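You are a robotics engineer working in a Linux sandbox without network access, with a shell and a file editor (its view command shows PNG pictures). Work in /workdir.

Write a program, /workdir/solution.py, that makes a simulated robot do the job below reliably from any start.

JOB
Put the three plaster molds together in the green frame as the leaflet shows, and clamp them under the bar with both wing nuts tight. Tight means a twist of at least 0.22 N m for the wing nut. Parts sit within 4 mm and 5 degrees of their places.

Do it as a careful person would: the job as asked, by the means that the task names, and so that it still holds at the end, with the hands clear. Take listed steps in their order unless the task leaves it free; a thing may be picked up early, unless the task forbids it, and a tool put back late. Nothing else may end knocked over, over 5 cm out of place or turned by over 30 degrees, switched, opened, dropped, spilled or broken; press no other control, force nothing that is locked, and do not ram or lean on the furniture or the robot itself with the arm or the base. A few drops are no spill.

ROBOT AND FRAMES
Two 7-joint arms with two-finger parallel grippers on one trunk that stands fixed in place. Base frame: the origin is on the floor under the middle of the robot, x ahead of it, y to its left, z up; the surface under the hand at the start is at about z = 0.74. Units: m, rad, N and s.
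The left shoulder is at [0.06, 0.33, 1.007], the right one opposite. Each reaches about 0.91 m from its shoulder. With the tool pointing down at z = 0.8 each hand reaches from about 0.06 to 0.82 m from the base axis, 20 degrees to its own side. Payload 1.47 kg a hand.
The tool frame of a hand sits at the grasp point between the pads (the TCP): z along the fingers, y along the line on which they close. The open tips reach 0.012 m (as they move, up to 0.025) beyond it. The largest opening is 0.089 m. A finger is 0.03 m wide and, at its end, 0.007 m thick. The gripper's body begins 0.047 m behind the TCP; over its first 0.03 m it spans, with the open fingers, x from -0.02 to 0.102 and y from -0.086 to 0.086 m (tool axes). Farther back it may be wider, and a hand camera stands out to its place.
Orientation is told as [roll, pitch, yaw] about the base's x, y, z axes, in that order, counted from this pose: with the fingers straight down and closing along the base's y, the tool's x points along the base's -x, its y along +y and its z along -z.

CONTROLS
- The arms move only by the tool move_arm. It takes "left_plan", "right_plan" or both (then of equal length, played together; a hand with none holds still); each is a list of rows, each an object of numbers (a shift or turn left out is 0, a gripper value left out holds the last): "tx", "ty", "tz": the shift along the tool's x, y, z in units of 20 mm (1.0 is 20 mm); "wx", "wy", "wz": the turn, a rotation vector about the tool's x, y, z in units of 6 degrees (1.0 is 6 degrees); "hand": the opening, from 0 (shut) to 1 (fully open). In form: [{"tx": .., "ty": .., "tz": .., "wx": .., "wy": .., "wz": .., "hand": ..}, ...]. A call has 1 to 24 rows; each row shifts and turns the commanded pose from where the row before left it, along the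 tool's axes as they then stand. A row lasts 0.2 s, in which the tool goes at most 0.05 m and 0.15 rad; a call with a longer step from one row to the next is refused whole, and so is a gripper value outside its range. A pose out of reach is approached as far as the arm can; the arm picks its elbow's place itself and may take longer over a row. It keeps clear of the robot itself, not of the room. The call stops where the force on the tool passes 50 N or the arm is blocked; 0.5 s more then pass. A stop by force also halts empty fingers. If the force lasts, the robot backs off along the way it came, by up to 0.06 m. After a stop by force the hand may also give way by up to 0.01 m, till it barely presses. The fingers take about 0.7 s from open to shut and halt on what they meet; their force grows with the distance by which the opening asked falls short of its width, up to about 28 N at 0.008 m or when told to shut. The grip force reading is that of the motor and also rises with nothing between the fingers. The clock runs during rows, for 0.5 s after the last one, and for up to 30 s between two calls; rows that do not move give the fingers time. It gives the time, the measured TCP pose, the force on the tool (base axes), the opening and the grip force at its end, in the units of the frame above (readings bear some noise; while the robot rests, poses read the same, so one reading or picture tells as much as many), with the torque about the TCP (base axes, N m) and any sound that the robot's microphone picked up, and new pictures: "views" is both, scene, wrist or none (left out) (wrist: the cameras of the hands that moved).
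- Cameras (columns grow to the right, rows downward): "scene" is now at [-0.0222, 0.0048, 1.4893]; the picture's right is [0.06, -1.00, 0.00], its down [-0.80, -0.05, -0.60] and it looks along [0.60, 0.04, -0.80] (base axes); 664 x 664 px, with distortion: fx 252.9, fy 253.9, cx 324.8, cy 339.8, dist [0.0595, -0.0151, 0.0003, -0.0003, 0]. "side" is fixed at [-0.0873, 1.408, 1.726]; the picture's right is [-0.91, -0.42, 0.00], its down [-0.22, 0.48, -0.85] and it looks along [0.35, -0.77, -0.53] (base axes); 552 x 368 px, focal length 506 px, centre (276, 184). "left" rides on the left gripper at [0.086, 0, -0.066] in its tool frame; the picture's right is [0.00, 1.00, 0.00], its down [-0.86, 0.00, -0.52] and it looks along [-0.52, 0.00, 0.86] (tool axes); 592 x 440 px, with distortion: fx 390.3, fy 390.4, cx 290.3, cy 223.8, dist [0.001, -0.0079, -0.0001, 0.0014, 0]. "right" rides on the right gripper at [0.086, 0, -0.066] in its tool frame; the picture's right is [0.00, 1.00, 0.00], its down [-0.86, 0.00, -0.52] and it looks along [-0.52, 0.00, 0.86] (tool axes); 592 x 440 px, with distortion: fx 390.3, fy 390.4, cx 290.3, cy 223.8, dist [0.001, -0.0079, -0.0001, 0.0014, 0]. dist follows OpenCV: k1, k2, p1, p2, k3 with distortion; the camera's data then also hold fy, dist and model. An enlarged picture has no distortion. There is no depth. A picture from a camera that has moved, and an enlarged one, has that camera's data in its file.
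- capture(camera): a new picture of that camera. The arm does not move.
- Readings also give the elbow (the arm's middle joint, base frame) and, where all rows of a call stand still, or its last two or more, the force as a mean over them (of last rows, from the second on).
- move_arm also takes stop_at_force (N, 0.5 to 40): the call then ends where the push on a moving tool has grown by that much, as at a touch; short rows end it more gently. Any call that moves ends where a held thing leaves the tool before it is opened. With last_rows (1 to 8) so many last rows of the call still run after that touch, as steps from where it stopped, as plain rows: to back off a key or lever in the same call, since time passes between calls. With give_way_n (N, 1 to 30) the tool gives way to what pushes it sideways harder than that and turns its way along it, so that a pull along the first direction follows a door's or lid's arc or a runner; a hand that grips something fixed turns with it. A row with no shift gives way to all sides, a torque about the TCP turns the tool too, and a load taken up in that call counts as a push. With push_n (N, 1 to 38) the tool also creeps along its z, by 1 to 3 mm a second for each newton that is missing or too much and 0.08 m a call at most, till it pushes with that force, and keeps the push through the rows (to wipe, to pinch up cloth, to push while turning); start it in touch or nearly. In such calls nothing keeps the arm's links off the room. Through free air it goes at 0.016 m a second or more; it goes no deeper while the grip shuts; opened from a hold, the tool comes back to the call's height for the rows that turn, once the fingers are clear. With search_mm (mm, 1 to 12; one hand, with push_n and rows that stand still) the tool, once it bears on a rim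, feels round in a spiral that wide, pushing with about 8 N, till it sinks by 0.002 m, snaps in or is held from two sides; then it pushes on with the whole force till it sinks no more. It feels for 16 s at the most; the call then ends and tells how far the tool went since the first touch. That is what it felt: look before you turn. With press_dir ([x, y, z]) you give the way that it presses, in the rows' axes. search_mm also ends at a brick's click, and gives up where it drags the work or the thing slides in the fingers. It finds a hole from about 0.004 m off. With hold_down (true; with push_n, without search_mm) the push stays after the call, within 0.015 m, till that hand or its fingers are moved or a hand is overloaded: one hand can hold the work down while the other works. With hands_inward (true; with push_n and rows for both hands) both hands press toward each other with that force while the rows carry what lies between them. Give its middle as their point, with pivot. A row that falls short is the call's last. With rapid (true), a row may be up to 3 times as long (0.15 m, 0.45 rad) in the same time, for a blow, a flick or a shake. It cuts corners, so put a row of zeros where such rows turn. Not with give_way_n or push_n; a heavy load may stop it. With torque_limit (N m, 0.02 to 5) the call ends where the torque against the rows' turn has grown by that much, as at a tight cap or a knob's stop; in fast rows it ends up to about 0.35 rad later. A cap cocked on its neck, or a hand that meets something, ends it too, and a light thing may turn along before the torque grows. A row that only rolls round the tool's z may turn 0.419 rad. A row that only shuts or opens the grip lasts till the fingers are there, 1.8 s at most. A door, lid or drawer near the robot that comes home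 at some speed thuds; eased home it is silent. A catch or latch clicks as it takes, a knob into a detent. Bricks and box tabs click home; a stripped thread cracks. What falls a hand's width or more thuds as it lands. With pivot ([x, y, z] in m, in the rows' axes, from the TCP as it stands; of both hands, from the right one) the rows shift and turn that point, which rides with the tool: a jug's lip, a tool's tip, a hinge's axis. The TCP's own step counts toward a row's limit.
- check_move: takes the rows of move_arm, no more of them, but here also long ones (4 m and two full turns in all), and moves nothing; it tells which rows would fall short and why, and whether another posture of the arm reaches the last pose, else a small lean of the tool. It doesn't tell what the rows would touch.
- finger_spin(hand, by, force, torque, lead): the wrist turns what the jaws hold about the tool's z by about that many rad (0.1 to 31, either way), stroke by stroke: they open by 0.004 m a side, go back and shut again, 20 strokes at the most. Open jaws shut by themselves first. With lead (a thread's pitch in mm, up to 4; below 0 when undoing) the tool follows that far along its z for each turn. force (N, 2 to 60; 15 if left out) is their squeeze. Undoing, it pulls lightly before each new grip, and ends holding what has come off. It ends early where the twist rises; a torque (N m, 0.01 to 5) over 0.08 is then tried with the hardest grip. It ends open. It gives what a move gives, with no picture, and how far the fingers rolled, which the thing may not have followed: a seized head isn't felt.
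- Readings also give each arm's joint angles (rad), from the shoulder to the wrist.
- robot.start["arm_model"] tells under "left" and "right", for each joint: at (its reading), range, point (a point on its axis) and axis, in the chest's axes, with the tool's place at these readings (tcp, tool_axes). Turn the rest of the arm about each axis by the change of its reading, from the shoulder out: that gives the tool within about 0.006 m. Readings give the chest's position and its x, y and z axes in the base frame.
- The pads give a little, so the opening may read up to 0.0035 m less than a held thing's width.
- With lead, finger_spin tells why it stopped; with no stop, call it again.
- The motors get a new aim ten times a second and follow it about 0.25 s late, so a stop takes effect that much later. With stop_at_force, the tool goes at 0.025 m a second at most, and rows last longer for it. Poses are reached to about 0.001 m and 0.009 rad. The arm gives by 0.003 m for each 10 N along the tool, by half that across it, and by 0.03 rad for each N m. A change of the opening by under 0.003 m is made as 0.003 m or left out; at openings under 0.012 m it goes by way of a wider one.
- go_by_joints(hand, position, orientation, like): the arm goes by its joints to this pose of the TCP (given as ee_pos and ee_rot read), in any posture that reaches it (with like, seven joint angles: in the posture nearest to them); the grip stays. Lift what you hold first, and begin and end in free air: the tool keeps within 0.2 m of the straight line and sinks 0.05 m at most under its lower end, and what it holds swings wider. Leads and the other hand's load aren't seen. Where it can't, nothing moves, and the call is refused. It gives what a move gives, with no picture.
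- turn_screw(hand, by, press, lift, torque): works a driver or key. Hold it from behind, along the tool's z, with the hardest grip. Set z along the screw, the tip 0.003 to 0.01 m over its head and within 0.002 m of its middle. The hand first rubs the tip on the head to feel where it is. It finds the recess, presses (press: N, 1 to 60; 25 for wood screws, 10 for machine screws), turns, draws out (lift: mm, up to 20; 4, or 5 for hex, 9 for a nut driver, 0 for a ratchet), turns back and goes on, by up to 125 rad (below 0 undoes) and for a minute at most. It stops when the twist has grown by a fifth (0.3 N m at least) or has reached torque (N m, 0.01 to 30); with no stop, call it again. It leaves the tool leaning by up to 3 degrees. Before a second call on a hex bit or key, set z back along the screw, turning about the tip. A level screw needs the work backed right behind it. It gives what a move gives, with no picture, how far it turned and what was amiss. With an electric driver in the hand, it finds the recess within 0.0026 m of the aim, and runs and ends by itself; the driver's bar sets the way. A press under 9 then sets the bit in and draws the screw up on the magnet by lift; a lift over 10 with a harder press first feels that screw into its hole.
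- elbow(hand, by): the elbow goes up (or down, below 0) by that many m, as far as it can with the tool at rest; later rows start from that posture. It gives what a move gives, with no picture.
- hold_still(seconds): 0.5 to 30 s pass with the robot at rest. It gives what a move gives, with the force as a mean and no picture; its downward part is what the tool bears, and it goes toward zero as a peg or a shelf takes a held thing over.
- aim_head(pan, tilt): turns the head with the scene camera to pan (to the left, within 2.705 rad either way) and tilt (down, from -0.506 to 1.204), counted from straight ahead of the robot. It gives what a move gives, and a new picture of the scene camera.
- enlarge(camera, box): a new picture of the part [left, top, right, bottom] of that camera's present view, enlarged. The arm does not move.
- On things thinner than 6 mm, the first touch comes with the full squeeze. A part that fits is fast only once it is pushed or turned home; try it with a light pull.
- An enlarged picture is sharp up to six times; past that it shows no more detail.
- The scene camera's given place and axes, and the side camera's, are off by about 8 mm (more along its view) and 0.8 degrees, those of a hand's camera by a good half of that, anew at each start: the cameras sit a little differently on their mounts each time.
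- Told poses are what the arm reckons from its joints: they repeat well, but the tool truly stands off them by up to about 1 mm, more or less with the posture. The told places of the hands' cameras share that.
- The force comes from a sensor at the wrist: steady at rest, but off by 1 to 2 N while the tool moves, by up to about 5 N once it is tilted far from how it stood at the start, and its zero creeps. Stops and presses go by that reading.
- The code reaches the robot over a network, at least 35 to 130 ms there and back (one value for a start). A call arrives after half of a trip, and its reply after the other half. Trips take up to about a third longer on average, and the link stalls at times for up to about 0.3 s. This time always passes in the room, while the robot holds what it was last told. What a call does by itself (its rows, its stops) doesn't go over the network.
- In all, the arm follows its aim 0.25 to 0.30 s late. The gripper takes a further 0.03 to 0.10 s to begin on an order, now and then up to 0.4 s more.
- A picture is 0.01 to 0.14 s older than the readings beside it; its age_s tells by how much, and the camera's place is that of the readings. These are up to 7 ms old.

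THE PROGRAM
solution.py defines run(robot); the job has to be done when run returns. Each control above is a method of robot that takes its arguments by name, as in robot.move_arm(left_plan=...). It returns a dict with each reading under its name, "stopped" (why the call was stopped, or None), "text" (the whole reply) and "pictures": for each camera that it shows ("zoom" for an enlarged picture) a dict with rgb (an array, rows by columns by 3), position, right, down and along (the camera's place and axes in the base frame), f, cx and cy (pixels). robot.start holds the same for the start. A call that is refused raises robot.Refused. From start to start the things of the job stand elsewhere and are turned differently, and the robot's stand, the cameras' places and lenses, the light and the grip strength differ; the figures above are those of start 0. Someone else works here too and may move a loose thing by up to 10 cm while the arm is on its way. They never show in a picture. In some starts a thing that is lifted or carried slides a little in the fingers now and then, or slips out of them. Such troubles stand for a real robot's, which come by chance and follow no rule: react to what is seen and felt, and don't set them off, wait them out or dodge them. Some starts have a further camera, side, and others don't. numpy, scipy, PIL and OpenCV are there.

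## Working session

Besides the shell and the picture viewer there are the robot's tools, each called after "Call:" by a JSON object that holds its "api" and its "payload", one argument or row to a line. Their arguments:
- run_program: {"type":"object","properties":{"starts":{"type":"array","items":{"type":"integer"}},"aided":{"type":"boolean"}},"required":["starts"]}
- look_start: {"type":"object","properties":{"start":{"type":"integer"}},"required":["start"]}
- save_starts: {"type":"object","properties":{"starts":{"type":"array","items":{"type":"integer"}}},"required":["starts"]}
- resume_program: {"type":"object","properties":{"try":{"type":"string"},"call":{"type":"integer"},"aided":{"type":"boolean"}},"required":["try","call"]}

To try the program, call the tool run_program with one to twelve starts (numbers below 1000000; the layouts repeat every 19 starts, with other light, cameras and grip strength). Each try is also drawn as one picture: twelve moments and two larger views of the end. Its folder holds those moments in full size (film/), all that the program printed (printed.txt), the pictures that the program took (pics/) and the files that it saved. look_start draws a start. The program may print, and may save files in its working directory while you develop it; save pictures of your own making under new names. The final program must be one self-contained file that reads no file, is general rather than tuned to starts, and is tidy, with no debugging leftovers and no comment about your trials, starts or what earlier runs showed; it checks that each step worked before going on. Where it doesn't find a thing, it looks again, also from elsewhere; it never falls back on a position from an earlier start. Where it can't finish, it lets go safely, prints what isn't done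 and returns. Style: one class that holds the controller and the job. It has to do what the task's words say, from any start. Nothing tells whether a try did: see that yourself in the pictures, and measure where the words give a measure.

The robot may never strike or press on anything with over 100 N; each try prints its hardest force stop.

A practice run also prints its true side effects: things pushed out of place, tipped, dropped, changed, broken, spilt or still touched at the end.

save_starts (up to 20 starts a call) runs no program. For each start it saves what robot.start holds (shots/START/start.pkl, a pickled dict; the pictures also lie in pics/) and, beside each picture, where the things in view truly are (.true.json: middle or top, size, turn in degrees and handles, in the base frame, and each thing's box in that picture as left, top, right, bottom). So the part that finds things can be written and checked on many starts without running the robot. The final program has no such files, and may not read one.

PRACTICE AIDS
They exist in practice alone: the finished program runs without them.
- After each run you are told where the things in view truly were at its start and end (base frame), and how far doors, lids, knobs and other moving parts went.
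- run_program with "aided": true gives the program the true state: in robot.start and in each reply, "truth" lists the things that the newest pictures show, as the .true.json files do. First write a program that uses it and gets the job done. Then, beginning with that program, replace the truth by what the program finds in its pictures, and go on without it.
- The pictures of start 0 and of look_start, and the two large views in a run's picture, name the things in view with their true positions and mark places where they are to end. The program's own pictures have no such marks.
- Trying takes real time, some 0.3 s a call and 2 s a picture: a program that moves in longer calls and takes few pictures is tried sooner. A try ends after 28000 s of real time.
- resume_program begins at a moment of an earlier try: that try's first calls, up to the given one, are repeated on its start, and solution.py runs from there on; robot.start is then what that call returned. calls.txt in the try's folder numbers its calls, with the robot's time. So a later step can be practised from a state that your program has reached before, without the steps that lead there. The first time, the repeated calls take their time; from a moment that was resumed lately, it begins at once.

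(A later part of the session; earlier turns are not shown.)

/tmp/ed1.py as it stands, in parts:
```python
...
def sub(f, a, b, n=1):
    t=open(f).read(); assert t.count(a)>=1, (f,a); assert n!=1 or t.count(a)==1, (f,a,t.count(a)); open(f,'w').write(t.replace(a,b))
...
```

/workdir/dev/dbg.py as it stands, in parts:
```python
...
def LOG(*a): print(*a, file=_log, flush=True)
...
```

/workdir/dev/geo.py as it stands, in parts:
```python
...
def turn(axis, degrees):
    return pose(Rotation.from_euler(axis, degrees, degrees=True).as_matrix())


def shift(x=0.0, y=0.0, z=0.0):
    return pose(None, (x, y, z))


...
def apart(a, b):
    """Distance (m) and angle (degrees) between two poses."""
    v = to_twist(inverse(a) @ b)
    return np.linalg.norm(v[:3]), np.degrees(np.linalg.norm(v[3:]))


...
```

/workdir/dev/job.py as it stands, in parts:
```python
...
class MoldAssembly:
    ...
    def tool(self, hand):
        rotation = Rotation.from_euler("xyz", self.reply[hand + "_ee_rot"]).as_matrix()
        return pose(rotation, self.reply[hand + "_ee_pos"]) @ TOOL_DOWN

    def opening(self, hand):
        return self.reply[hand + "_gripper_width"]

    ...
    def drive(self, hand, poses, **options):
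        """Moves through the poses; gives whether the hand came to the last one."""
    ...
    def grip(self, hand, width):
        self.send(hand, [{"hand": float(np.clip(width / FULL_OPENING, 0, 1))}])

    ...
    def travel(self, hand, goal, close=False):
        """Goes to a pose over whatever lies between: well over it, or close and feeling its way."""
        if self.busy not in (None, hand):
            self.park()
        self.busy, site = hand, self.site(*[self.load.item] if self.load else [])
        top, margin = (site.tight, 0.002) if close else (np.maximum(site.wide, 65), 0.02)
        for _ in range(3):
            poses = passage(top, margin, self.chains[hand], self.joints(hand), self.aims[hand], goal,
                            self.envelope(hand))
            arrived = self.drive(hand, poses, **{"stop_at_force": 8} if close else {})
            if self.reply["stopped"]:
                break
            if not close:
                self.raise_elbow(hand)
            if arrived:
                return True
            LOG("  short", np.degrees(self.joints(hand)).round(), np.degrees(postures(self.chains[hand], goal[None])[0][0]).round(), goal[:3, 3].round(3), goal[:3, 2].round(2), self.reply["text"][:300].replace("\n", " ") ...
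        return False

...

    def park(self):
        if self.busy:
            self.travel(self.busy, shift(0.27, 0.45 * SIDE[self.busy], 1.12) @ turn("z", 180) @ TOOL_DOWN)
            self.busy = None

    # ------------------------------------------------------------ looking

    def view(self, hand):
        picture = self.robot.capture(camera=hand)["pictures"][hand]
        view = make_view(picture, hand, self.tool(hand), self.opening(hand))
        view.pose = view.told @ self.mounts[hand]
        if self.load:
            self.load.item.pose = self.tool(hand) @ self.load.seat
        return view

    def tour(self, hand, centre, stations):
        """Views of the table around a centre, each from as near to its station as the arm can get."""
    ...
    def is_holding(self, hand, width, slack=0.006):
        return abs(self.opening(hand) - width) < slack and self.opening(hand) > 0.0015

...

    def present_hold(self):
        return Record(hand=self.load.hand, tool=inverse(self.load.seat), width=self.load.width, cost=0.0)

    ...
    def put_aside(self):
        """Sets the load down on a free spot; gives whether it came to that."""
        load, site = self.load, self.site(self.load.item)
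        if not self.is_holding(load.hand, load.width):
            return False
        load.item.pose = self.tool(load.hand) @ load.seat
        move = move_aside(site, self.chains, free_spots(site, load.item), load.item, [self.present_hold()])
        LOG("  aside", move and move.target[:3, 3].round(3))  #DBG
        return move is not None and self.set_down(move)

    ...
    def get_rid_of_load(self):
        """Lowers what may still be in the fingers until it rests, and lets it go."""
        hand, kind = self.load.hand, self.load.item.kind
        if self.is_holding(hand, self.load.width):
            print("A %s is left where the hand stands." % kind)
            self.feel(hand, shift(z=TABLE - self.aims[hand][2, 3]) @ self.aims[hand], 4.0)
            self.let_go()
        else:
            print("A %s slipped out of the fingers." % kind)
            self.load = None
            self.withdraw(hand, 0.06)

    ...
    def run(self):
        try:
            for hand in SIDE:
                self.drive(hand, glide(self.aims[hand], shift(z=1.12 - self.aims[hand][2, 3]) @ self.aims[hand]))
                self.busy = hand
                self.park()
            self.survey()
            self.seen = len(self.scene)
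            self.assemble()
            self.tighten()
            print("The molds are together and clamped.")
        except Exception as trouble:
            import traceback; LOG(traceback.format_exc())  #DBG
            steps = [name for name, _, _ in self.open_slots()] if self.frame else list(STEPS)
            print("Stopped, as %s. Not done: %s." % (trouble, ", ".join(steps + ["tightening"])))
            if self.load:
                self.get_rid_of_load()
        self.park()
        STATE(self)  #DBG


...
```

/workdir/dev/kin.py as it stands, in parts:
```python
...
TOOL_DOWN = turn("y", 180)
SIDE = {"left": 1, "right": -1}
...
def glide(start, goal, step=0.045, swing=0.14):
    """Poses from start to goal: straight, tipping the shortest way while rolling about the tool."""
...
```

```bash
cd /workdir/dev; grep -h "short" ../runs/04[36]_*/log.txt | grep -c "0.27 *-\?0.45"; grep -h "short" ../runs/04[36]_*/log.txt | wc -l; grep -n "self.park()\|self.busy" job.py; mkdir -p /tmp/old5 && cp geo.py parts.py vis.py kin.py plan.py job.py /tmp/old5/; cat > /tmp/e.py <<'E'
exec(open('/tmp/ed1.py').read())
sub('job.py','''        if self.busy not in (None, hand):
            self.park()
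        self.busy, site = hand, self.site(*[self.load.item] if self.load else [])
''','''        self.make_room_for(hand)
        site = self.site(*[self.load.item] if self.load else [])
''')
sub('job.py','''    def park(self):
        if self.busy:
            self.travel(self.busy, shift(0.27, 0.45 * SIDE[self.busy], 1.12) @ turn("z", 180) @ TOOL_DOWN)
            self.busy = None
''','''    def park(self):
        """Takes the busy hand out of the way; it counts as busy until it is there."""
        for _ in range(3):
            if self.busy:
                rest = shift(0.27, 0.45 * SIDE[self.busy], 1.12) @ turn("z", 180) @ TOOL_DOWN
                self.travel(self.busy, rest)
                self.busy = self.busy if apart(self.tool(self.busy), rest)[0] > 0.05 else None

    def make_room_for(self, hand):
        """Only one hand at a time may be over the board."""
        if self.busy != hand:
            self.park()
            if self.busy:
                raise RuntimeError("one arm doesn't get out of the other's way")
        self.busy = hand
''')
sub('job.py','''                self.drive(hand, glide(self.aims[hand], shift(z=1.12 - self.aims[hand][2, 3]) @ self.aims[hand]))
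                self.busy = hand
                self.park()
''','''                self.make_room_for(hand)
                self.drive(hand, glide(self.aims[hand], shift(z=1.12 - self.aims[hand][2, 3]) @ self.aims[hand]))
''')
sub('job.py','''    def present_hold(self):
''','''    def is_loaded(self):
        """Whether the fingers still hold the part, be it turned and so at another width."""
        load = self.load
        if not self.is_holding(load.hand, load.width):
            self.grip(load.hand, 0.0)
            load.width = round(self.opening(load.hand), 3)
            LOG("  width now", load.width)  #DBG
        return self.is_holding(load.hand, load.width)

    def present_hold(self):
''')
sub('job.py','''        if not self.is_holding(load.hand, load.width):
            return False
        load.item.pose = self.tool(load.hand) @ load.seat
''','''        if not self.is_loaded():
            return False
        load.item.pose = self.tool(load.hand) @ load.seat
''')
sub('job.py','''        if self.is_holding(hand, self.load.width):
            print("A %s is left where''','''        if self.is_loaded():
            print("A %s is left where''')
E
python /tmp/e.py; diff /tmp/old5/job.py job.py | grep -c "^[<>]"; sed -n '/^def move_aside/,/^def [a-z_]*(/p' plan.py; sed -n '/^def backed_off/,/^def [a-z_]*(/p' plan.py; grep -n "^GRASPS" -A8 plan.py
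```

```text
0
0
29:        self.busy, self.load, self.misses, self.seen = None, None, [], 0
102:        if self.busy not in (None, hand):
103:            self.park()
104:        self.busy, site = hand, self.site(*[self.load.item] if self.load else [])
134:        if self.busy:
135:            self.travel(self.busy, shift(0.27, 0.45 * SIDE[self.busy], 1.12) @ turn("z", 180) @ TOOL_DOWN)
136:            self.busy = None
176:        self.park()
735:                               key=lambda nut: nut.hold.hand != self.busy)
776:                self.busy = hand
777:                self.park()
789:        self.park()
38
def move_aside(site, chains, spots, item, holds):
    """The best move that takes a thing to one of the spots, lying much as it does."""
    upwards = item.pose[2, :3]
    rests = [rest for tier in ways_to_lie(item.kind) for rest, _ in tier if rest[2, :3] @ upwards > 0.8]
    moves = [lay_down(site, chains, spots, item, holds, rest, (0,), None, np.inf)
             for rest in rests + [pose(item.pose[:3, :3])] * (item.kind == "nut")]
    return min(filter(None, moves), key=lambda move: move.cost, default=None)
def backed_off(tools, distance):
    """Tool poses moved as nearly upwards as they can be along their pads."""
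    across, out = tools[..., :3, 1], tools.copy()
    out[..., :3, 3] += distance * unit(UP - across * across[..., 2:])
    return out


def arched(top, margin, poses, points):
202:GRASPS = {"foot": block_grasps((52, 84, 22), {0: 0, 1: 5, 2: 1}),
203-          "collar": block_grasps((52, 84, 24), {0: 0, 1: 5, 2: 1}),
204-          "half": block_grasps((52, 43, 66), {0: 0, 1: 1.5, 2: 3}),
205-          "bar": block_grasps((60, 44, 18), {1: 0, 2: 1}),
206-          "nut": nut_grasps()}
207-ALONG_THE_BAR = [Record(tool=grasp_pose(1, side, 0, (x, 0, 0), 0, past, 0.044), width=0.044,
208-                        cost=abs(x) / 100 + (past < 0), final=True, rough=False)
209-                 for side, x, past in product((1, -1), range(-150, 151, 15), (4, -3))]
210-
```

```bash
cd /workdir/dev; ls; diff /tmp/old5/job.py job.py; cat warm163.py; cat build.py
```

```text
b3.py
bak1
bak2
bak3
bak4
base.py
build.py
collect.py
data.py
dbg.py
dimfit.py
edge_test.py
elg
final_backup_1.py
final_backup_2.py
final_backup_3.py
final_backup_4.py
final_backup_5.py
geo.py
job.py
kin.py
lg
meas.py
mkwarm.py
models.py
mont.py
parts.py
plan.py
probe_test.py
py
sv.py
t1.py
vis.py
vis_old.py
warm163.py
warm_test.py
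x_reach.py
x_track.py
102,104c102,103
<         if self.busy not in (None, hand):
<             self.park()
<         self.busy, site = hand, self.site(*[self.load.item] if self.load else [])
---
>         self.make_room_for(hand)
>         site = self.site(*[self.load.item] if self.load else [])
134,136c133,146
<         if self.busy:
<             self.travel(self.busy, shift(0.27, 0.45 * SIDE[self.busy], 1.12) @ turn("z", 180) @ TOOL_DOWN)
<             self.busy = None
---
>         """Takes the busy hand out of the way; it counts as busy until it is there."""
>         for _ in range(3):
>             if self.busy:
>                 rest = shift(0.27, 0.45 * SIDE[self.busy], 1.12) @ turn("z", 180) @ TOOL_DOWN
>                 self.travel(self.busy, rest)
>                 self.busy = self.busy if apart(self.tool(self.busy), rest)[0] > 0.05 else None
> 
>     def make_room_for(self, hand):
>         """Only one hand at a time may be over the board."""
>         if self.busy != hand:
>             self.park()
>             if self.busy:
>                 raise RuntimeError("one arm doesn't get out of the other's way")
>         self.busy = hand
469a480,488
>     def is_loaded(self):
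>         """Whether the fingers still hold the part, be it turned and so at another width."""
>         load = self.load
>         if not self.is_holding(load.hand, load.width):
>             self.grip(load.hand, 0.0)
>             load.width = round(self.opening(load.hand), 3)
>             LOG("  width now", load.width)  #DBG
>         return self.is_holding(load.hand, load.width)
> 
498c517
<         if not self.is_holding(load.hand, load.width):
---
>         if not self.is_loaded():
624c643
<         if self.is_holding(hand, self.load.width):
---
>         if self.is_loaded():
774a794
>                 self.make_room_for(hand)
776,777d795
<                 self.busy = hand
<                 self.park()

def warm(robot):
    m = MoldAssembly(robot)
    m.mounts = {h: np.array(x) for h, x in {'left': [[0.999915, -0.012982, -0.001086, -0.002372], [0.012981, 0.999915, -0.000751, 0.004778], [0.001096, 0.000737, 0.999999, -0.006075], [0.0, 0.0, 0.0, 1.0]], 'right': [[0.999979, 0.00636, 0.001396, -0.00257], [-0.006364, 0.999975, 0.00308, 0.003219], [-0.001377, -0.003089, 0.999994, 0.002949], [0.0, 0.0, 0.0, 1.0]]}.items()}
    m.scene = [thing(k, np.array(p)) for k, p in [('frame', [[0.002443, 0.999997, -0.000736, 0.46015], [-0.999997, 0.002442, -0.000579, -0.000129], [-0.000577, 0.000737, 1.0, 0.751872], [0.0, 0.0, 0.0, 1.0]]), ('board', [[0.001644, 0.999999, -0.0, 0.400513], [-0.999999, 0.001644, 1e-06, -0.000222], [1e-06, 0.0, 1.0, 0.751998], [0.0, 0.0, 0.0, 1.0]]), ('leaflet', [[0.125806, 0.992055, -0.0, 0.62043], [-0.992055, 0.125806, 0.0, 0.032515], [0.0, 0.0, 1.0, 0.741001], [0.0, 0.0, 0.0, 1.0]])]]
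    m.frame, m.board = m.scene[:2]; m.anchor = m.frame.pose
    m.scene += [thing(k, m.frame.pose @ s) for k, pl in STEPS.values() if k != "nut" for s in pl]
    m.take_stock()
    return m
def tell(m, tag, hand="right"):
    t = m.tool(hand)
    print(tag, "t", m.reply["t"], t[:3, 3].round(3), "z", t[:3, 2].round(2), "x", t[:3, 0].round(2), "q", np.degrees(m.joints(hand)).round(), "elbow", m.reply[hand + "_elbow"], "F", m.reply[hand + "_contact_force"], "stopped", m.reply.get("stopped"))
    print("    planned q", np.degrees(postures(m.chains[hand], t[None])[0][0]).round(), postures(m.chains[hand], t[None])[1].round(2), "sag", round(elbow_sag(m.chains[hand], m.joints(hand)), 3), "follow", np.degrees(follow(m.chains[hand], m.joints(hand)[None], t[None], 8)[0][0]).round())
import sys,re
final='final' in sys.argv
extra=[a for a in sys.argv[1:] if a.endswith('.py')]
out=[]
for f in ['geo.py','parts.py','vis.py','kin.py','plan.py','job.py']+([] if final else ['dbg.py'])+extra:
    t=open('/workdir/dev/'+f).read()
    t=re.sub(r'^from (geo|kin|vis|parts|plan|job) import \*\n','',t,flags=re.M)
    if final: t=re.sub(r'^.*#DBG\n','',t,flags=re.M)
    out.append(t.strip('\n'))
open('/workdir/solution.py','w').write('\n\n\n'.join(out)+'\n')
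```

```bash
cd /workdir/dev; cp final_backup_5.py ../solution.py; sed -n 1,420p job.py
```

```text
from geo import *
from parts import *
from vis import *
from kin import *
from plan import *
# ---------------------------------------------------------------- the job

FULL_OPENING, PITCH = 0.0888, 1.25 * MM
HOME = 1.8 * MM  # a part that stops higher than this over its place rests on a rim
CAMERA = shift(0.086, 0, -0.066) @ turn("y", -31.1) @ turn("z", 90)
SURVEY = ((-0.03, 0.0, 0.45, 45, 55), (-0.03, 0.33, 0.42, 90, 80), (0.03, 0.33, 0.42, 180, 90),
          (-0.06, 0.08, 0.44, 180, 88), (-0.05, 0.05, 0.38, 270, 60), (-0.12, 0.30, 0.42, 270, 78))
RETRIES = np.array([(0, 0), (0, 0), (1.5, 0), (-1.5, 0), (0, 1.2), (0, -1.2), (3, 0), (-3, 0)]) * MM
INSPECTION = ((0, 0, 0.32, 70, 62), (0, 0, 0.33, 180, 88), (0, 0, 0.32, 280, 65))
SECOND_LOOK = ((0, 0, 0.23, 60, 59), (0, 0, 0.24, 180, 75), (0, 0, 0.23, 300, 59))
CLOSE_UP = ((0, 0, 0.16, 60, 59), (0, 0, 0.16, 180, 59), (0, 0, 0.16, 300, 59))


class MoldAssembly:
    """Finds the parts, sets them in the frame in the leaflet's order, and tightens the nuts."""

    def __init__(self, robot):
        self.robot, self.reply = robot, robot.start
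        chest = pose(np.array(self.reply["chest axes"]).T, self.reply["chest position"])
        self.chains = {hand: arm_chain(self.reply["arm_model"][hand], chest) for hand in SIDE}
        self.aims = {hand: self.tool(hand) for hand in SIDE}
        self.mounts = {hand: np.eye(4) for hand in SIDE}
        self.scene, self.clutter, self.frame, self.board, self.anchor = [], [], None, None, None
        self.busy, self.load, self.misses, self.seen = None, None, [], 0

    # ------------------------------------------------------------ moving

    def tool(self, hand):
        rotation = Rotation.from_euler("xyz", self.reply[hand + "_ee_rot"]).as_matrix()
        return pose(rotation, self.reply[hand + "_ee_pos"]) @ TOOL_DOWN

    def opening(self, hand):
        return self.reply[hand + "_gripper_width"]

    def joints(self, hand):
        return np.array(self.reply[hand + "_joint angles"])

    def site(self, *left_out):
        return make_site(but(self.scene, *left_out) + self.clutter, self.misses)

    def send(self, hand, rows, **options):
        """Plays rows; gives whether nothing stopped them."""
        self.reply = self.robot.move_arm(**{hand + "_plan": rows}, **options)
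        if self.reply["stopped"]:
            LOG("  stop", self.reply["stopped"].split(";")[0].replace("the force on the tool changed by as much as was asked", "force"), np.round(self.reply[hand + "_contact_force"], 1), np.round(self.reply[hand + "_ft_torque"], 3))  #DBG
            self.aims[hand] = self.tool(hand)
        return not self.reply["stopped"]

    def drive(self, hand, poses, **options):
        """Moves through the poses; gives whether the hand came to the last one."""
        for leg in (poses[first:first + 23] for first in range(0, len(poses), 23)):
            if not self.send(hand, rows_of(self.aims[hand], leg) + [{}], **options):
                return False
            distance, angle = apart(self.tool(hand), leg[-1])
            if distance > 0.002 or angle > 0.8: LOG("  off", round(distance * 1000, 1), round(angle, 2))  #DBG
            if distance > 0.005 or angle > 2:
                self.aims[hand] = self.tool(hand)
                return False
            self.aims[hand] = leg[-1]
        share = 0.5 if distance < 0.003 and angle < 1 else 1.0
        self.aims[hand] = nudged(poses[-1], share * offset_of(self.tool(hand), poses[-1]))
        return True

    def poise(self, hand, goal):
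        """Takes a short step, and corrects it until the hand stands exactly over the goal."""
        for _ in range(3):
            if not self.feel(hand, goal, slow=0.0) or np.hypot(*(self.tool(hand) - goal)[:2, 3]) < 0.6 * MM:
                break

    def feel(self, hand, goal, force=6.0, slow=0.008):
        """Moves straight to the goal, gently over the last stretch; gives whether it met nothing."""
        way = goal[:3, 3] - self.aims[hand][:3, 3]
        near = shift(*-unit(way) * min(slow, np.linalg.norm(way))) @ goal
        poses = glide(self.aims[hand], near) + (glide(near, goal, step=0.0015) if slow else [])
        return self.drive(hand, poses, stop_at_force=force)

    def grip(self, hand, width):
        self.send(hand, [{"hand": float(np.clip(width / FULL_OPENING, 0, 1))}])

    def envelope(self, hand):
        """Points, in the tool's frame, on the hand and on what it holds."""
        points = hand_skin(round(self.opening(hand), 3))
        if self.load is None:
            return points
        return np.r_[points, moved(self.load.seat, self.load.item.body.points)]

    def raise_elbow(self, hand):
        """Keeps the elbow up, clear of the walls and in the posture that moves are planned for."""
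        sag = elbow_sag(self.chains[hand], self.joints(hand))
        if sag > 0.006:
            before = self.joints(hand), self.tool(hand), self.reply["t"], self.reply[hand + "_elbow"]  #DBG
            self.reply = self.robot.elbow(hand=hand, by=float(sag + 0.02))
            LOG("  elbow", hand, round(sag, 3), round(elbow_sag(self.chains[hand], self.joints(hand)), 3), np.degrees(before[0]).round(), np.degrees(self.joints(hand)).round(), np.round(before[3], 2), np.round(apart(before[1], self.tool(hand)), 4), round(self.reply["t"] - before[2], 1), self.reply["stopped"])  #DBG

    def travel(self, hand, goal, close=False):
        """Goes to a pose over whatever lies between: well over it, or close and feeling its way."""
        self.make_room_for(hand)
        site = self.site(*[self.load.item] if self.load else [])
        top, margin = (site.tight, 0.002) if close else (np.maximum(site.wide, 65), 0.02)
        for _ in range(3):
            poses = passage(top, margin, self.chains[hand], self.joints(hand), self.aims[hand], goal,
                            self.envelope(hand))
            arrived = self.drive(hand, poses, **{"stop_at_force": 8} if close else {})
            if self.reply["stopped"]:
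                break
            if not close:
                self.raise_elbow(hand)
            if arrived:
                return True
            LOG("  short", np.degrees(self.joints(hand)).round(), np.degrees(postures(self.chains[hand], goal[None])[0][0]).round(), goal[:3, 3].round(3), goal[:3, 2].round(2), self.reply["text"][:300].replace("\n", " "))  #DBG
        return False

    def above(self, hand, tool, margin):
        """The tool pose, kept in reach and raised till the hand and its load are a margin clear of everything."""
        site = self.site(*[self.load.item] if self.load else [])
        for _ in range(3):
            tool = within_reach(self.chains[hand], tool)
            tool = shift(z=max(0.0, depth_in(site.easy, carried(tool, self.envelope(hand))) + margin)) @ tool
        return tool

    def withdraw(self, hand, distance):
        """Leaves a grasp the way the fingers came."""
        start = self.aims[hand]
        near = backed_off(start, min(0.012, distance / 2))
        return self.drive(hand, glide(start, near, step=0.005) + glide(near, backed_off(start, distance), step=0.02))

    def park(self):
        """Takes the busy hand out of the way; it counts as busy until it is there."""
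        for _ in range(3):
            if self.busy:
                rest = shift(0.27, 0.45 * SIDE[self.busy], 1.12) @ turn("z", 180) @ TOOL_DOWN
                self.travel(self.busy, rest)
                self.busy = self.busy if apart(self.tool(self.busy), rest)[0] > 0.05 else None

    def make_room_for(self, hand):
        """Only one hand at a time may be over the board."""
        if self.busy != hand:
            self.park()
            if self.busy:
                raise RuntimeError("one arm doesn't get out of the other's way")
        self.busy = hand

    # ------------------------------------------------------------ looking

    def view(self, hand):
        picture = self.robot.capture(camera=hand)["pictures"][hand]
        view = make_view(picture, hand, self.tool(hand), self.opening(hand))
        view.pose = view.told @ self.mounts[hand]
        if self.load:
            self.load.item.pose = self.tool(hand) @ self.load.seat
        return view

    def tour(self, hand, centre, stations):
        """Views of the table around a centre, each from as near to its station as the arm can get."""
        views, chain = [], self.chains[hand]
        self.grip(hand, FULL_OPENING)
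        for x, y, distance, yaw, slope in stations:
            eye = (shift(centre[0] + x, centre[1] + SIDE[hand] * y, BOARD) @ turn("z", SIDE[hand] * yaw + 90)
                   @ turn("x", 90 + slope) @ shift(z=-distance))
            tool = self.above(hand, eye @ inverse(CAMERA), 0.03)
            inward = unit((chain.points[0] + (0.4, 0, 0) - tool[:3, 3]) * (1, 1, 0))
            tools = np.array([shift(*step * inward) @ tool for step in np.arange(0, 0.16, 0.03)])
            reachable = postures(chain, tools)[1] > 0
            if reachable.any() and self.travel(hand, tools[reachable.argmax()]):
                views.append(self.view(hand))
        return views

    def overview(self):
        """A view from the head that shows the frame, and where that lies."""
        for pan, tilt in ((0, 0.93), (0.4, 0.8), (-0.4, 0.8), (0, 0.6)):
            self.reply = self.robot.aim_head(pan=pan, tilt=tilt)
            view = make_view(self.reply["pictures"]["scene"])
            cells = patch_of([view], "green", [])
            if cells is not None:
                return view, cells.mean(0)
        raise RuntimeError("the frame is nowhere to be seen")

    def survey(self):
        """Looks the whole table over with both hands."""
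        LOG("SURVEY t", self.reply["t"])  #DBG
        self.park()
        overview, centre = self.overview()
        views = [view for hand in SIDE for view in self.tour(hand, centre, SURVEY)]
        if self.scene:
            self.revise(views, open_ground(self.scene))
        else:
            self.set_scene(views, overview)
        self.clear_doubts(views)

    def set_scene(self, views, overview):
        """Finds all things for the first time, and calibrates the hands' cameras by them."""
        self.scene, self.clutter = find_setting(views, overview, self.mounts), find_rag(views)
        if not self.scene:
            raise RuntimeError("the hands' cameras don't show the frame")
        self.frame, self.board = self.scene[:2]
        find_parts(views, self.scene, open_ground(self.scene))
        loose = [(item, RESTING) for item in self.scene if item.kind in ("foot", "half", "collar")]
        adjust(views, loose + [(self.frame, FLAT)], self.scene, (5, 4, 3), 0.5, self.mounts)
        self.frame.pose = self.anchor = shift(*self.frame.pose[:2, 3], BOARD) @ turn("z", heading(self.frame.pose))
        for item in self.parts():
            settle(views, item, self.scene)
        self.take_stock()
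        LOG("mounts", {h: (to_twist(m) * 1000).round(1) for h, m in self.mounts.items()})  #DBG
        for item in self.scene: LOG("   ", show(item))  #DBG

    def clear_doubts(self, views):
        """Looks from nearer at the loose parts that the views hardly bear out, and at the spots where they
        show the colour of a lacking part."""
        loose = but(self.parts(), *self.frame.riders)
        for spot in [item.pose[:3, 3] for item in loose if rate(views, item, self.scene).edges < 0.53]:
            self.inspect(spot, SECOND_LOOK)
        for kinds in GROUPS:
            tried = []
            while lacking(self.scene, kinds) and len(tried) < 4:
                spot = next_spot(views, kinds, BOARD, open_ground(self.scene), self.scene, tried)
                if spot is None:
                    break
                tried.append(spot)
                self.inspect(spot, SECOND_LOOK)

    def track_frame(self, views, least):
        """Follows the frame if the views show the least length of its edges; gives the share that they bear
        out, else 1. The anchor, where the frame is mostly seen, goes a part of the way."""
        if frame_share(views, self.frame, self.scene)[1] < least:
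            return 1.0
        share = follow_frame(views, self.frame, self.scene, self.anchor)
        if share > 0.45:
            self.anchor = nudged(self.anchor, 0.2 * offset_of(self.frame.pose, self.anchor))
        return share

    def revise(self, views, allowed):
        """Follows what the views still show, forgets what they don't, and adds what is lacking."""
        found = self.track_frame(views, 0.5) < 0.45 and find_by_colour(views, "frame", [])
        if found:
            set_pose(self.frame, found.pose)
            adjust(views, [(self.frame, SLIDING)], self.scene, (16, 12, 9))
            if follow_frame(views, self.frame, self.scene, self.frame.pose) > 0.52:
                self.anchor = self.frame.pose
            set_pose(self.frame, self.anchor)
        for item in [item for item in self.parts() if not self.is_fast(item)]:
            fit = refit(views, item, self.scene)
            if fit.rating.length > 5 * item.body.radius:
                LOG("  revise", show(fit))  #DBG
                item.pose = fit.pose
                settle(views, item, self.scene)
                least = 0.42 if fit.rating.colour > 0.3 and item.kind != "nut" else 0.55
                if is_see_through(views, fit, but(self.scene, item)): LOG("  SEE THROUGH revise")  #DBG
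                if fit.rating.edges < least or is_see_through(views, fit, but(self.scene, item)):
                    self.forget(item)
        count = len(self.scene)  #DBG
        if lacking(self.scene, ["bar"]):
            bar = find_by_colour(views, "bar", self.scene)
            bar = bar and refined(views, "bar", bar.pose, self.scene)
            self.scene += [bar] if bar and bar.rating.edges > 0.45 else []
        find_parts(views, self.scene, allowed,
                   [(kind, self.frame.pose @ slot) for _, kind, places in self.open_slots() for slot in places])
        for item in self.scene[count:]: LOG("  found", show(item))  #DBG
        self.take_stock()

    def inspect(self, spot, stations):
        LOG("LOOK FOR" if stations is INSPECTION else "LOOK NEARER", spot.round(3), lacking(self.scene, KINDS), "t", self.reply["t"])  #DBG
        near = np.linalg.norm(MAP[..., :2] - spot[:2], axis=2) < 0.2
        self.revise(self.tour("left" if spot[1] > 0 else "right", spot, stations), open_ground(self.scene) & near)

    def look_for(self, spot):
        """Looks around a spot where something is amiss, and farther if a part is still lacking."""
        self.inspect(spot, INSPECTION)
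        if len(self.scene) < self.seen:
            self.survey()
        self.seen = len(self.scene)

    def study_nuts(self):
        """Looks from several sides at the loose nuts that may be leaning on something."""
        for nut in but(self.parts(), *self.frame.riders):
            if nut.kind == "nut" and nut.pose is not nut.studied and lies_by_a_step(self.site(nut), nut):
                views = self.tour("left" if nut.pose[1, 3] > 0 else "right", nut.pose[:3, 3], CLOSE_UP)
                views = [view for view in views if in_sight(view, nut.pose[None, :3, 3], but(self.scene, nut))[0]]
                fit = fit_askew(views, nut, self.scene) if len(views) > 1 else None
                LOG("STUDY", len(views), show(nut, False), "->", fit and show(fit, False), fit and round(fit.rating.edges, 2), "t", self.reply["t"])  #DBG
                if fit and fit.rating.edges > 0.5:
                    nut.pose = nut.studied = fit.pose
                for view in views: LOG("  glance", "study", show(nut, False), "e0 c0 l0"); SAVE(view, self.scene)  #DBG

    def glance(self, hand, item):
        """Fits a part, and what is near it, to a new picture; gives whether that shows them as expected."""
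        view = self.view(hand)
        expected = item.pose  #DBG
        by_frame = (np.abs(moved(inverse(self.frame.pose), item.pose[:3, 3])[:2]) < (0.27, 0.16)).all()
        frame_seen = not by_frame or self.track_frame([view], 0.12 if self.load else 0.5) > 0.33
        screwed = item.kind == "nut" and item.slot is not None
        if screwed or item.pose is item.studied:
            fit = follow_level(view, item, self.scene)
        elif self.load:
            fit = follow_held(view, item, self.scene, self.tool(hand), self.load.width, self.load.play)
        else:
            fit = follow_resting(view, item, self.scene)
        LOG("  glance", "held" if self.load else "", show(fit, False), "e%.2f c%.2f l%.2f" % (fit.rating.edges, fit.rating.colour, fit.rating.length), "moved", (offset_of(fit.pose, expected) * np.repeat([1000, 57.3], 3)).round(1), "dz", round(1000 * fit.dz, 1))  #DBG
        if not self.load and is_see_through([view], fit, but(self.scene, item)): LOG("  SEE THROUGH glance")  #DBG
        solid = self.load is not None or not is_see_through([view], fit, but(self.scene, item))
        seen = solid and (frame_seen or screwed) and fit.rating.edges > (0.5 if item.kind == "nut" else 0.4)
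        if seen:
            item.pose = fit.pose
        for other in but(self.parts(), item):
            if seen and apart(other.pose, item.pose)[0] < 0.1 and not self.is_fast(other):
                seen = follow_neighbour(view, other, self.scene) or other.slot is None
        SAVE(view, self.scene)  #DBG
        return seen

    def review(self, hand, item):
        """Steps back from a part and sees how it lies."""
        if not (self.travel(hand, self.above(hand, self.aims[hand] @ shift(z=-0.03), 0.01))
                and self.glance(hand, item)):
            self.look_for(item.pose[:3, 3])
        self.take_stock()

    # ------------------------------------------------------------ keeping stock

    def parts(self):
        return [item for item in self.scene if item.kind in GRASPS]

    def forget(self, item):
        LOG("  forget", show(item))  #DBG
        self.scene = but(self.scene, item)
        self.frame.riders = but(self.frame.riders, item)

    def misfit(self, item, slot):  #DBG
        offset = inverse(self.frame.pose @ slot) @ item.pose  #DBG
        return np.hypot(*offset[:2, 3]), abs(offset[2, 3]), min(apart(offset, s)[1] for s in KINDS[item.kind].spins)  #DBG
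    def sits_in(self, item, slot):
        """Whether a part is where a slot would have it, level and down; a nut is noted when it is screwed on."""
        if item.kind == "nut":
            return item.slot is slot
        offset = inverse(self.frame.pose @ slot) @ item.pose
        down = abs(offset[2, 3]) < 1.5 * MM and offset[2, 2] > np.cos(np.radians(2))
        return down and alike(item.kind, offset, np.eye(4), 0.004, 4)

    def take_stock(self):
        """Notes which parts sit in their slots, and so ride with the frame; gives whether that has changed."""
        before = self.frame.riders
        for item in self.parts():
            item.slot = next((slot for kind, places in STEPS.values() for slot in places
                              if kind == item.kind and self.sits_in(item, slot)), None)
        self.frame.riders = [item for item in self.parts() if item.slot is not None]
        return bool(but(before, *self.frame.riders) or but(self.frame.riders, *before))

    def is_fast(self, item):
        """Whether a part can't have left its slot: it is screwed on, or has another one on it."""
        return item.slot is not None and (item.kind == "nut" or any(
            other.slot[2, 3] > item.slot[2, 3] and abs(other.slot[0, 3] - item.slot[0, 3]) < max(
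                item.body.high[0], other.body.high[0]) for other in self.frame.riders))

    def open_slots(self):
        """The leaflet's steps that aren't done, each with its kind and its empty slots."""
        steps = [(name, kind, but(places, *[item.slot for item in self.frame.riders]))
                 for name, (kind, places) in STEPS.items()]
        return [step for step in steps if step[2]]

    def goal_in(self, kind, slot):
        """Where a part belongs: in a mold, that goes by how the mold's other parts sit in the pocket."""
        offsets = [offset_of(item.pose, self.frame.pose @ item.slot @ spin) for item in self.frame.riders
                   for spin in KINDS[item.kind].spins if kind in ("half", "collar") and item.slot[0, 3] == slot[0, 3]
                   and apart(item.pose, self.frame.pose @ item.slot @ spin)[1] < 90]
        return nudged(self.frame.pose @ slot, np.mean(offsets or [np.zeros(6)], axis=0) * (1, 1, 0, 0, 0, 1))

    # ------------------------------------------------------------ choosing

    def prospects(self, item, rough=False):
        """The site around a part, and the holds that can take it there: also rough ones, if they will do."""
        site = self.site(item)
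        grasps = GRASPS[item.kind] + (pinches(site, item) if rough and item.kind == "nut" else [])
        return site, holds_at(site, self.chains, bearing(item), by_either_hand(grasps))

    def choose(self, kind, places):
        """The best next move towards filling one of the slots; None if there is none."""
        spins = [turn("z", a) for a in range(0, 360, 90)] if kind == "nut" else KINDS[kind].spins
        goals = [self.goal_in(kind, slot) @ spin for slot in places for spin in spins]
        loose = but(self.parts(), *self.frame.riders)
        options = [(item, *self.prospects(item)) for item in loose if item.kind == kind]
        for thorough in (False, True):
            moves = []
            for item, site, holds in options:
                move = (move_on(site, self.chains, free_spots(site, item), item, holds, goals) if thorough
                        else move_to_goal(site, self.chains, item, holds, goals))
                if move:
                    move.item, move.slot = item, None
                    if move.final:
                        move.slot = min(places, key=lambda slot: apart(self.frame.pose @ slot, move.target)[0])
                        move.spin = inverse(self.goal_in(kind, move.slot)) @ move.target
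                    moves.append(move)
            best = min(moves, key=lambda move: move.cost, default=None)
            if best and (thorough or best.cost < EASY):
                return best
        return self.make_way([item for item, _, _ in options], goals, loose) if options else None

    def make_way(self, wanted, goals, loose):
        """A move that takes aside the loose part nearest to the wanted ones or to their goals, or else
        a wanted one itself."""
        spots, reach = [item.pose for item in wanted] + goals, max(wanted[0].body.radius, 0.05)

        def nearness(other):
            return min(apart(other.pose, spot)[0] or 0.08 for spot in spots)

        for item in sorted(loose, key=nearness):
            if nearness(item) > reach + 0.08:
                break
            site, holds = self.prospects(item, rough=True)
            away = [(spot, cost) for spot, cost in free_spots(site, item)
                    if all(np.linalg.norm(spot - other[:2, 3]) > reach + 0.05 for other in spots)]
            move = move_aside(site, self.chains, away, item, holds)
            if move:
                move.item, move.slot = item, None
                return move
        return None

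    # ------------------------------------------------------------ handling
```

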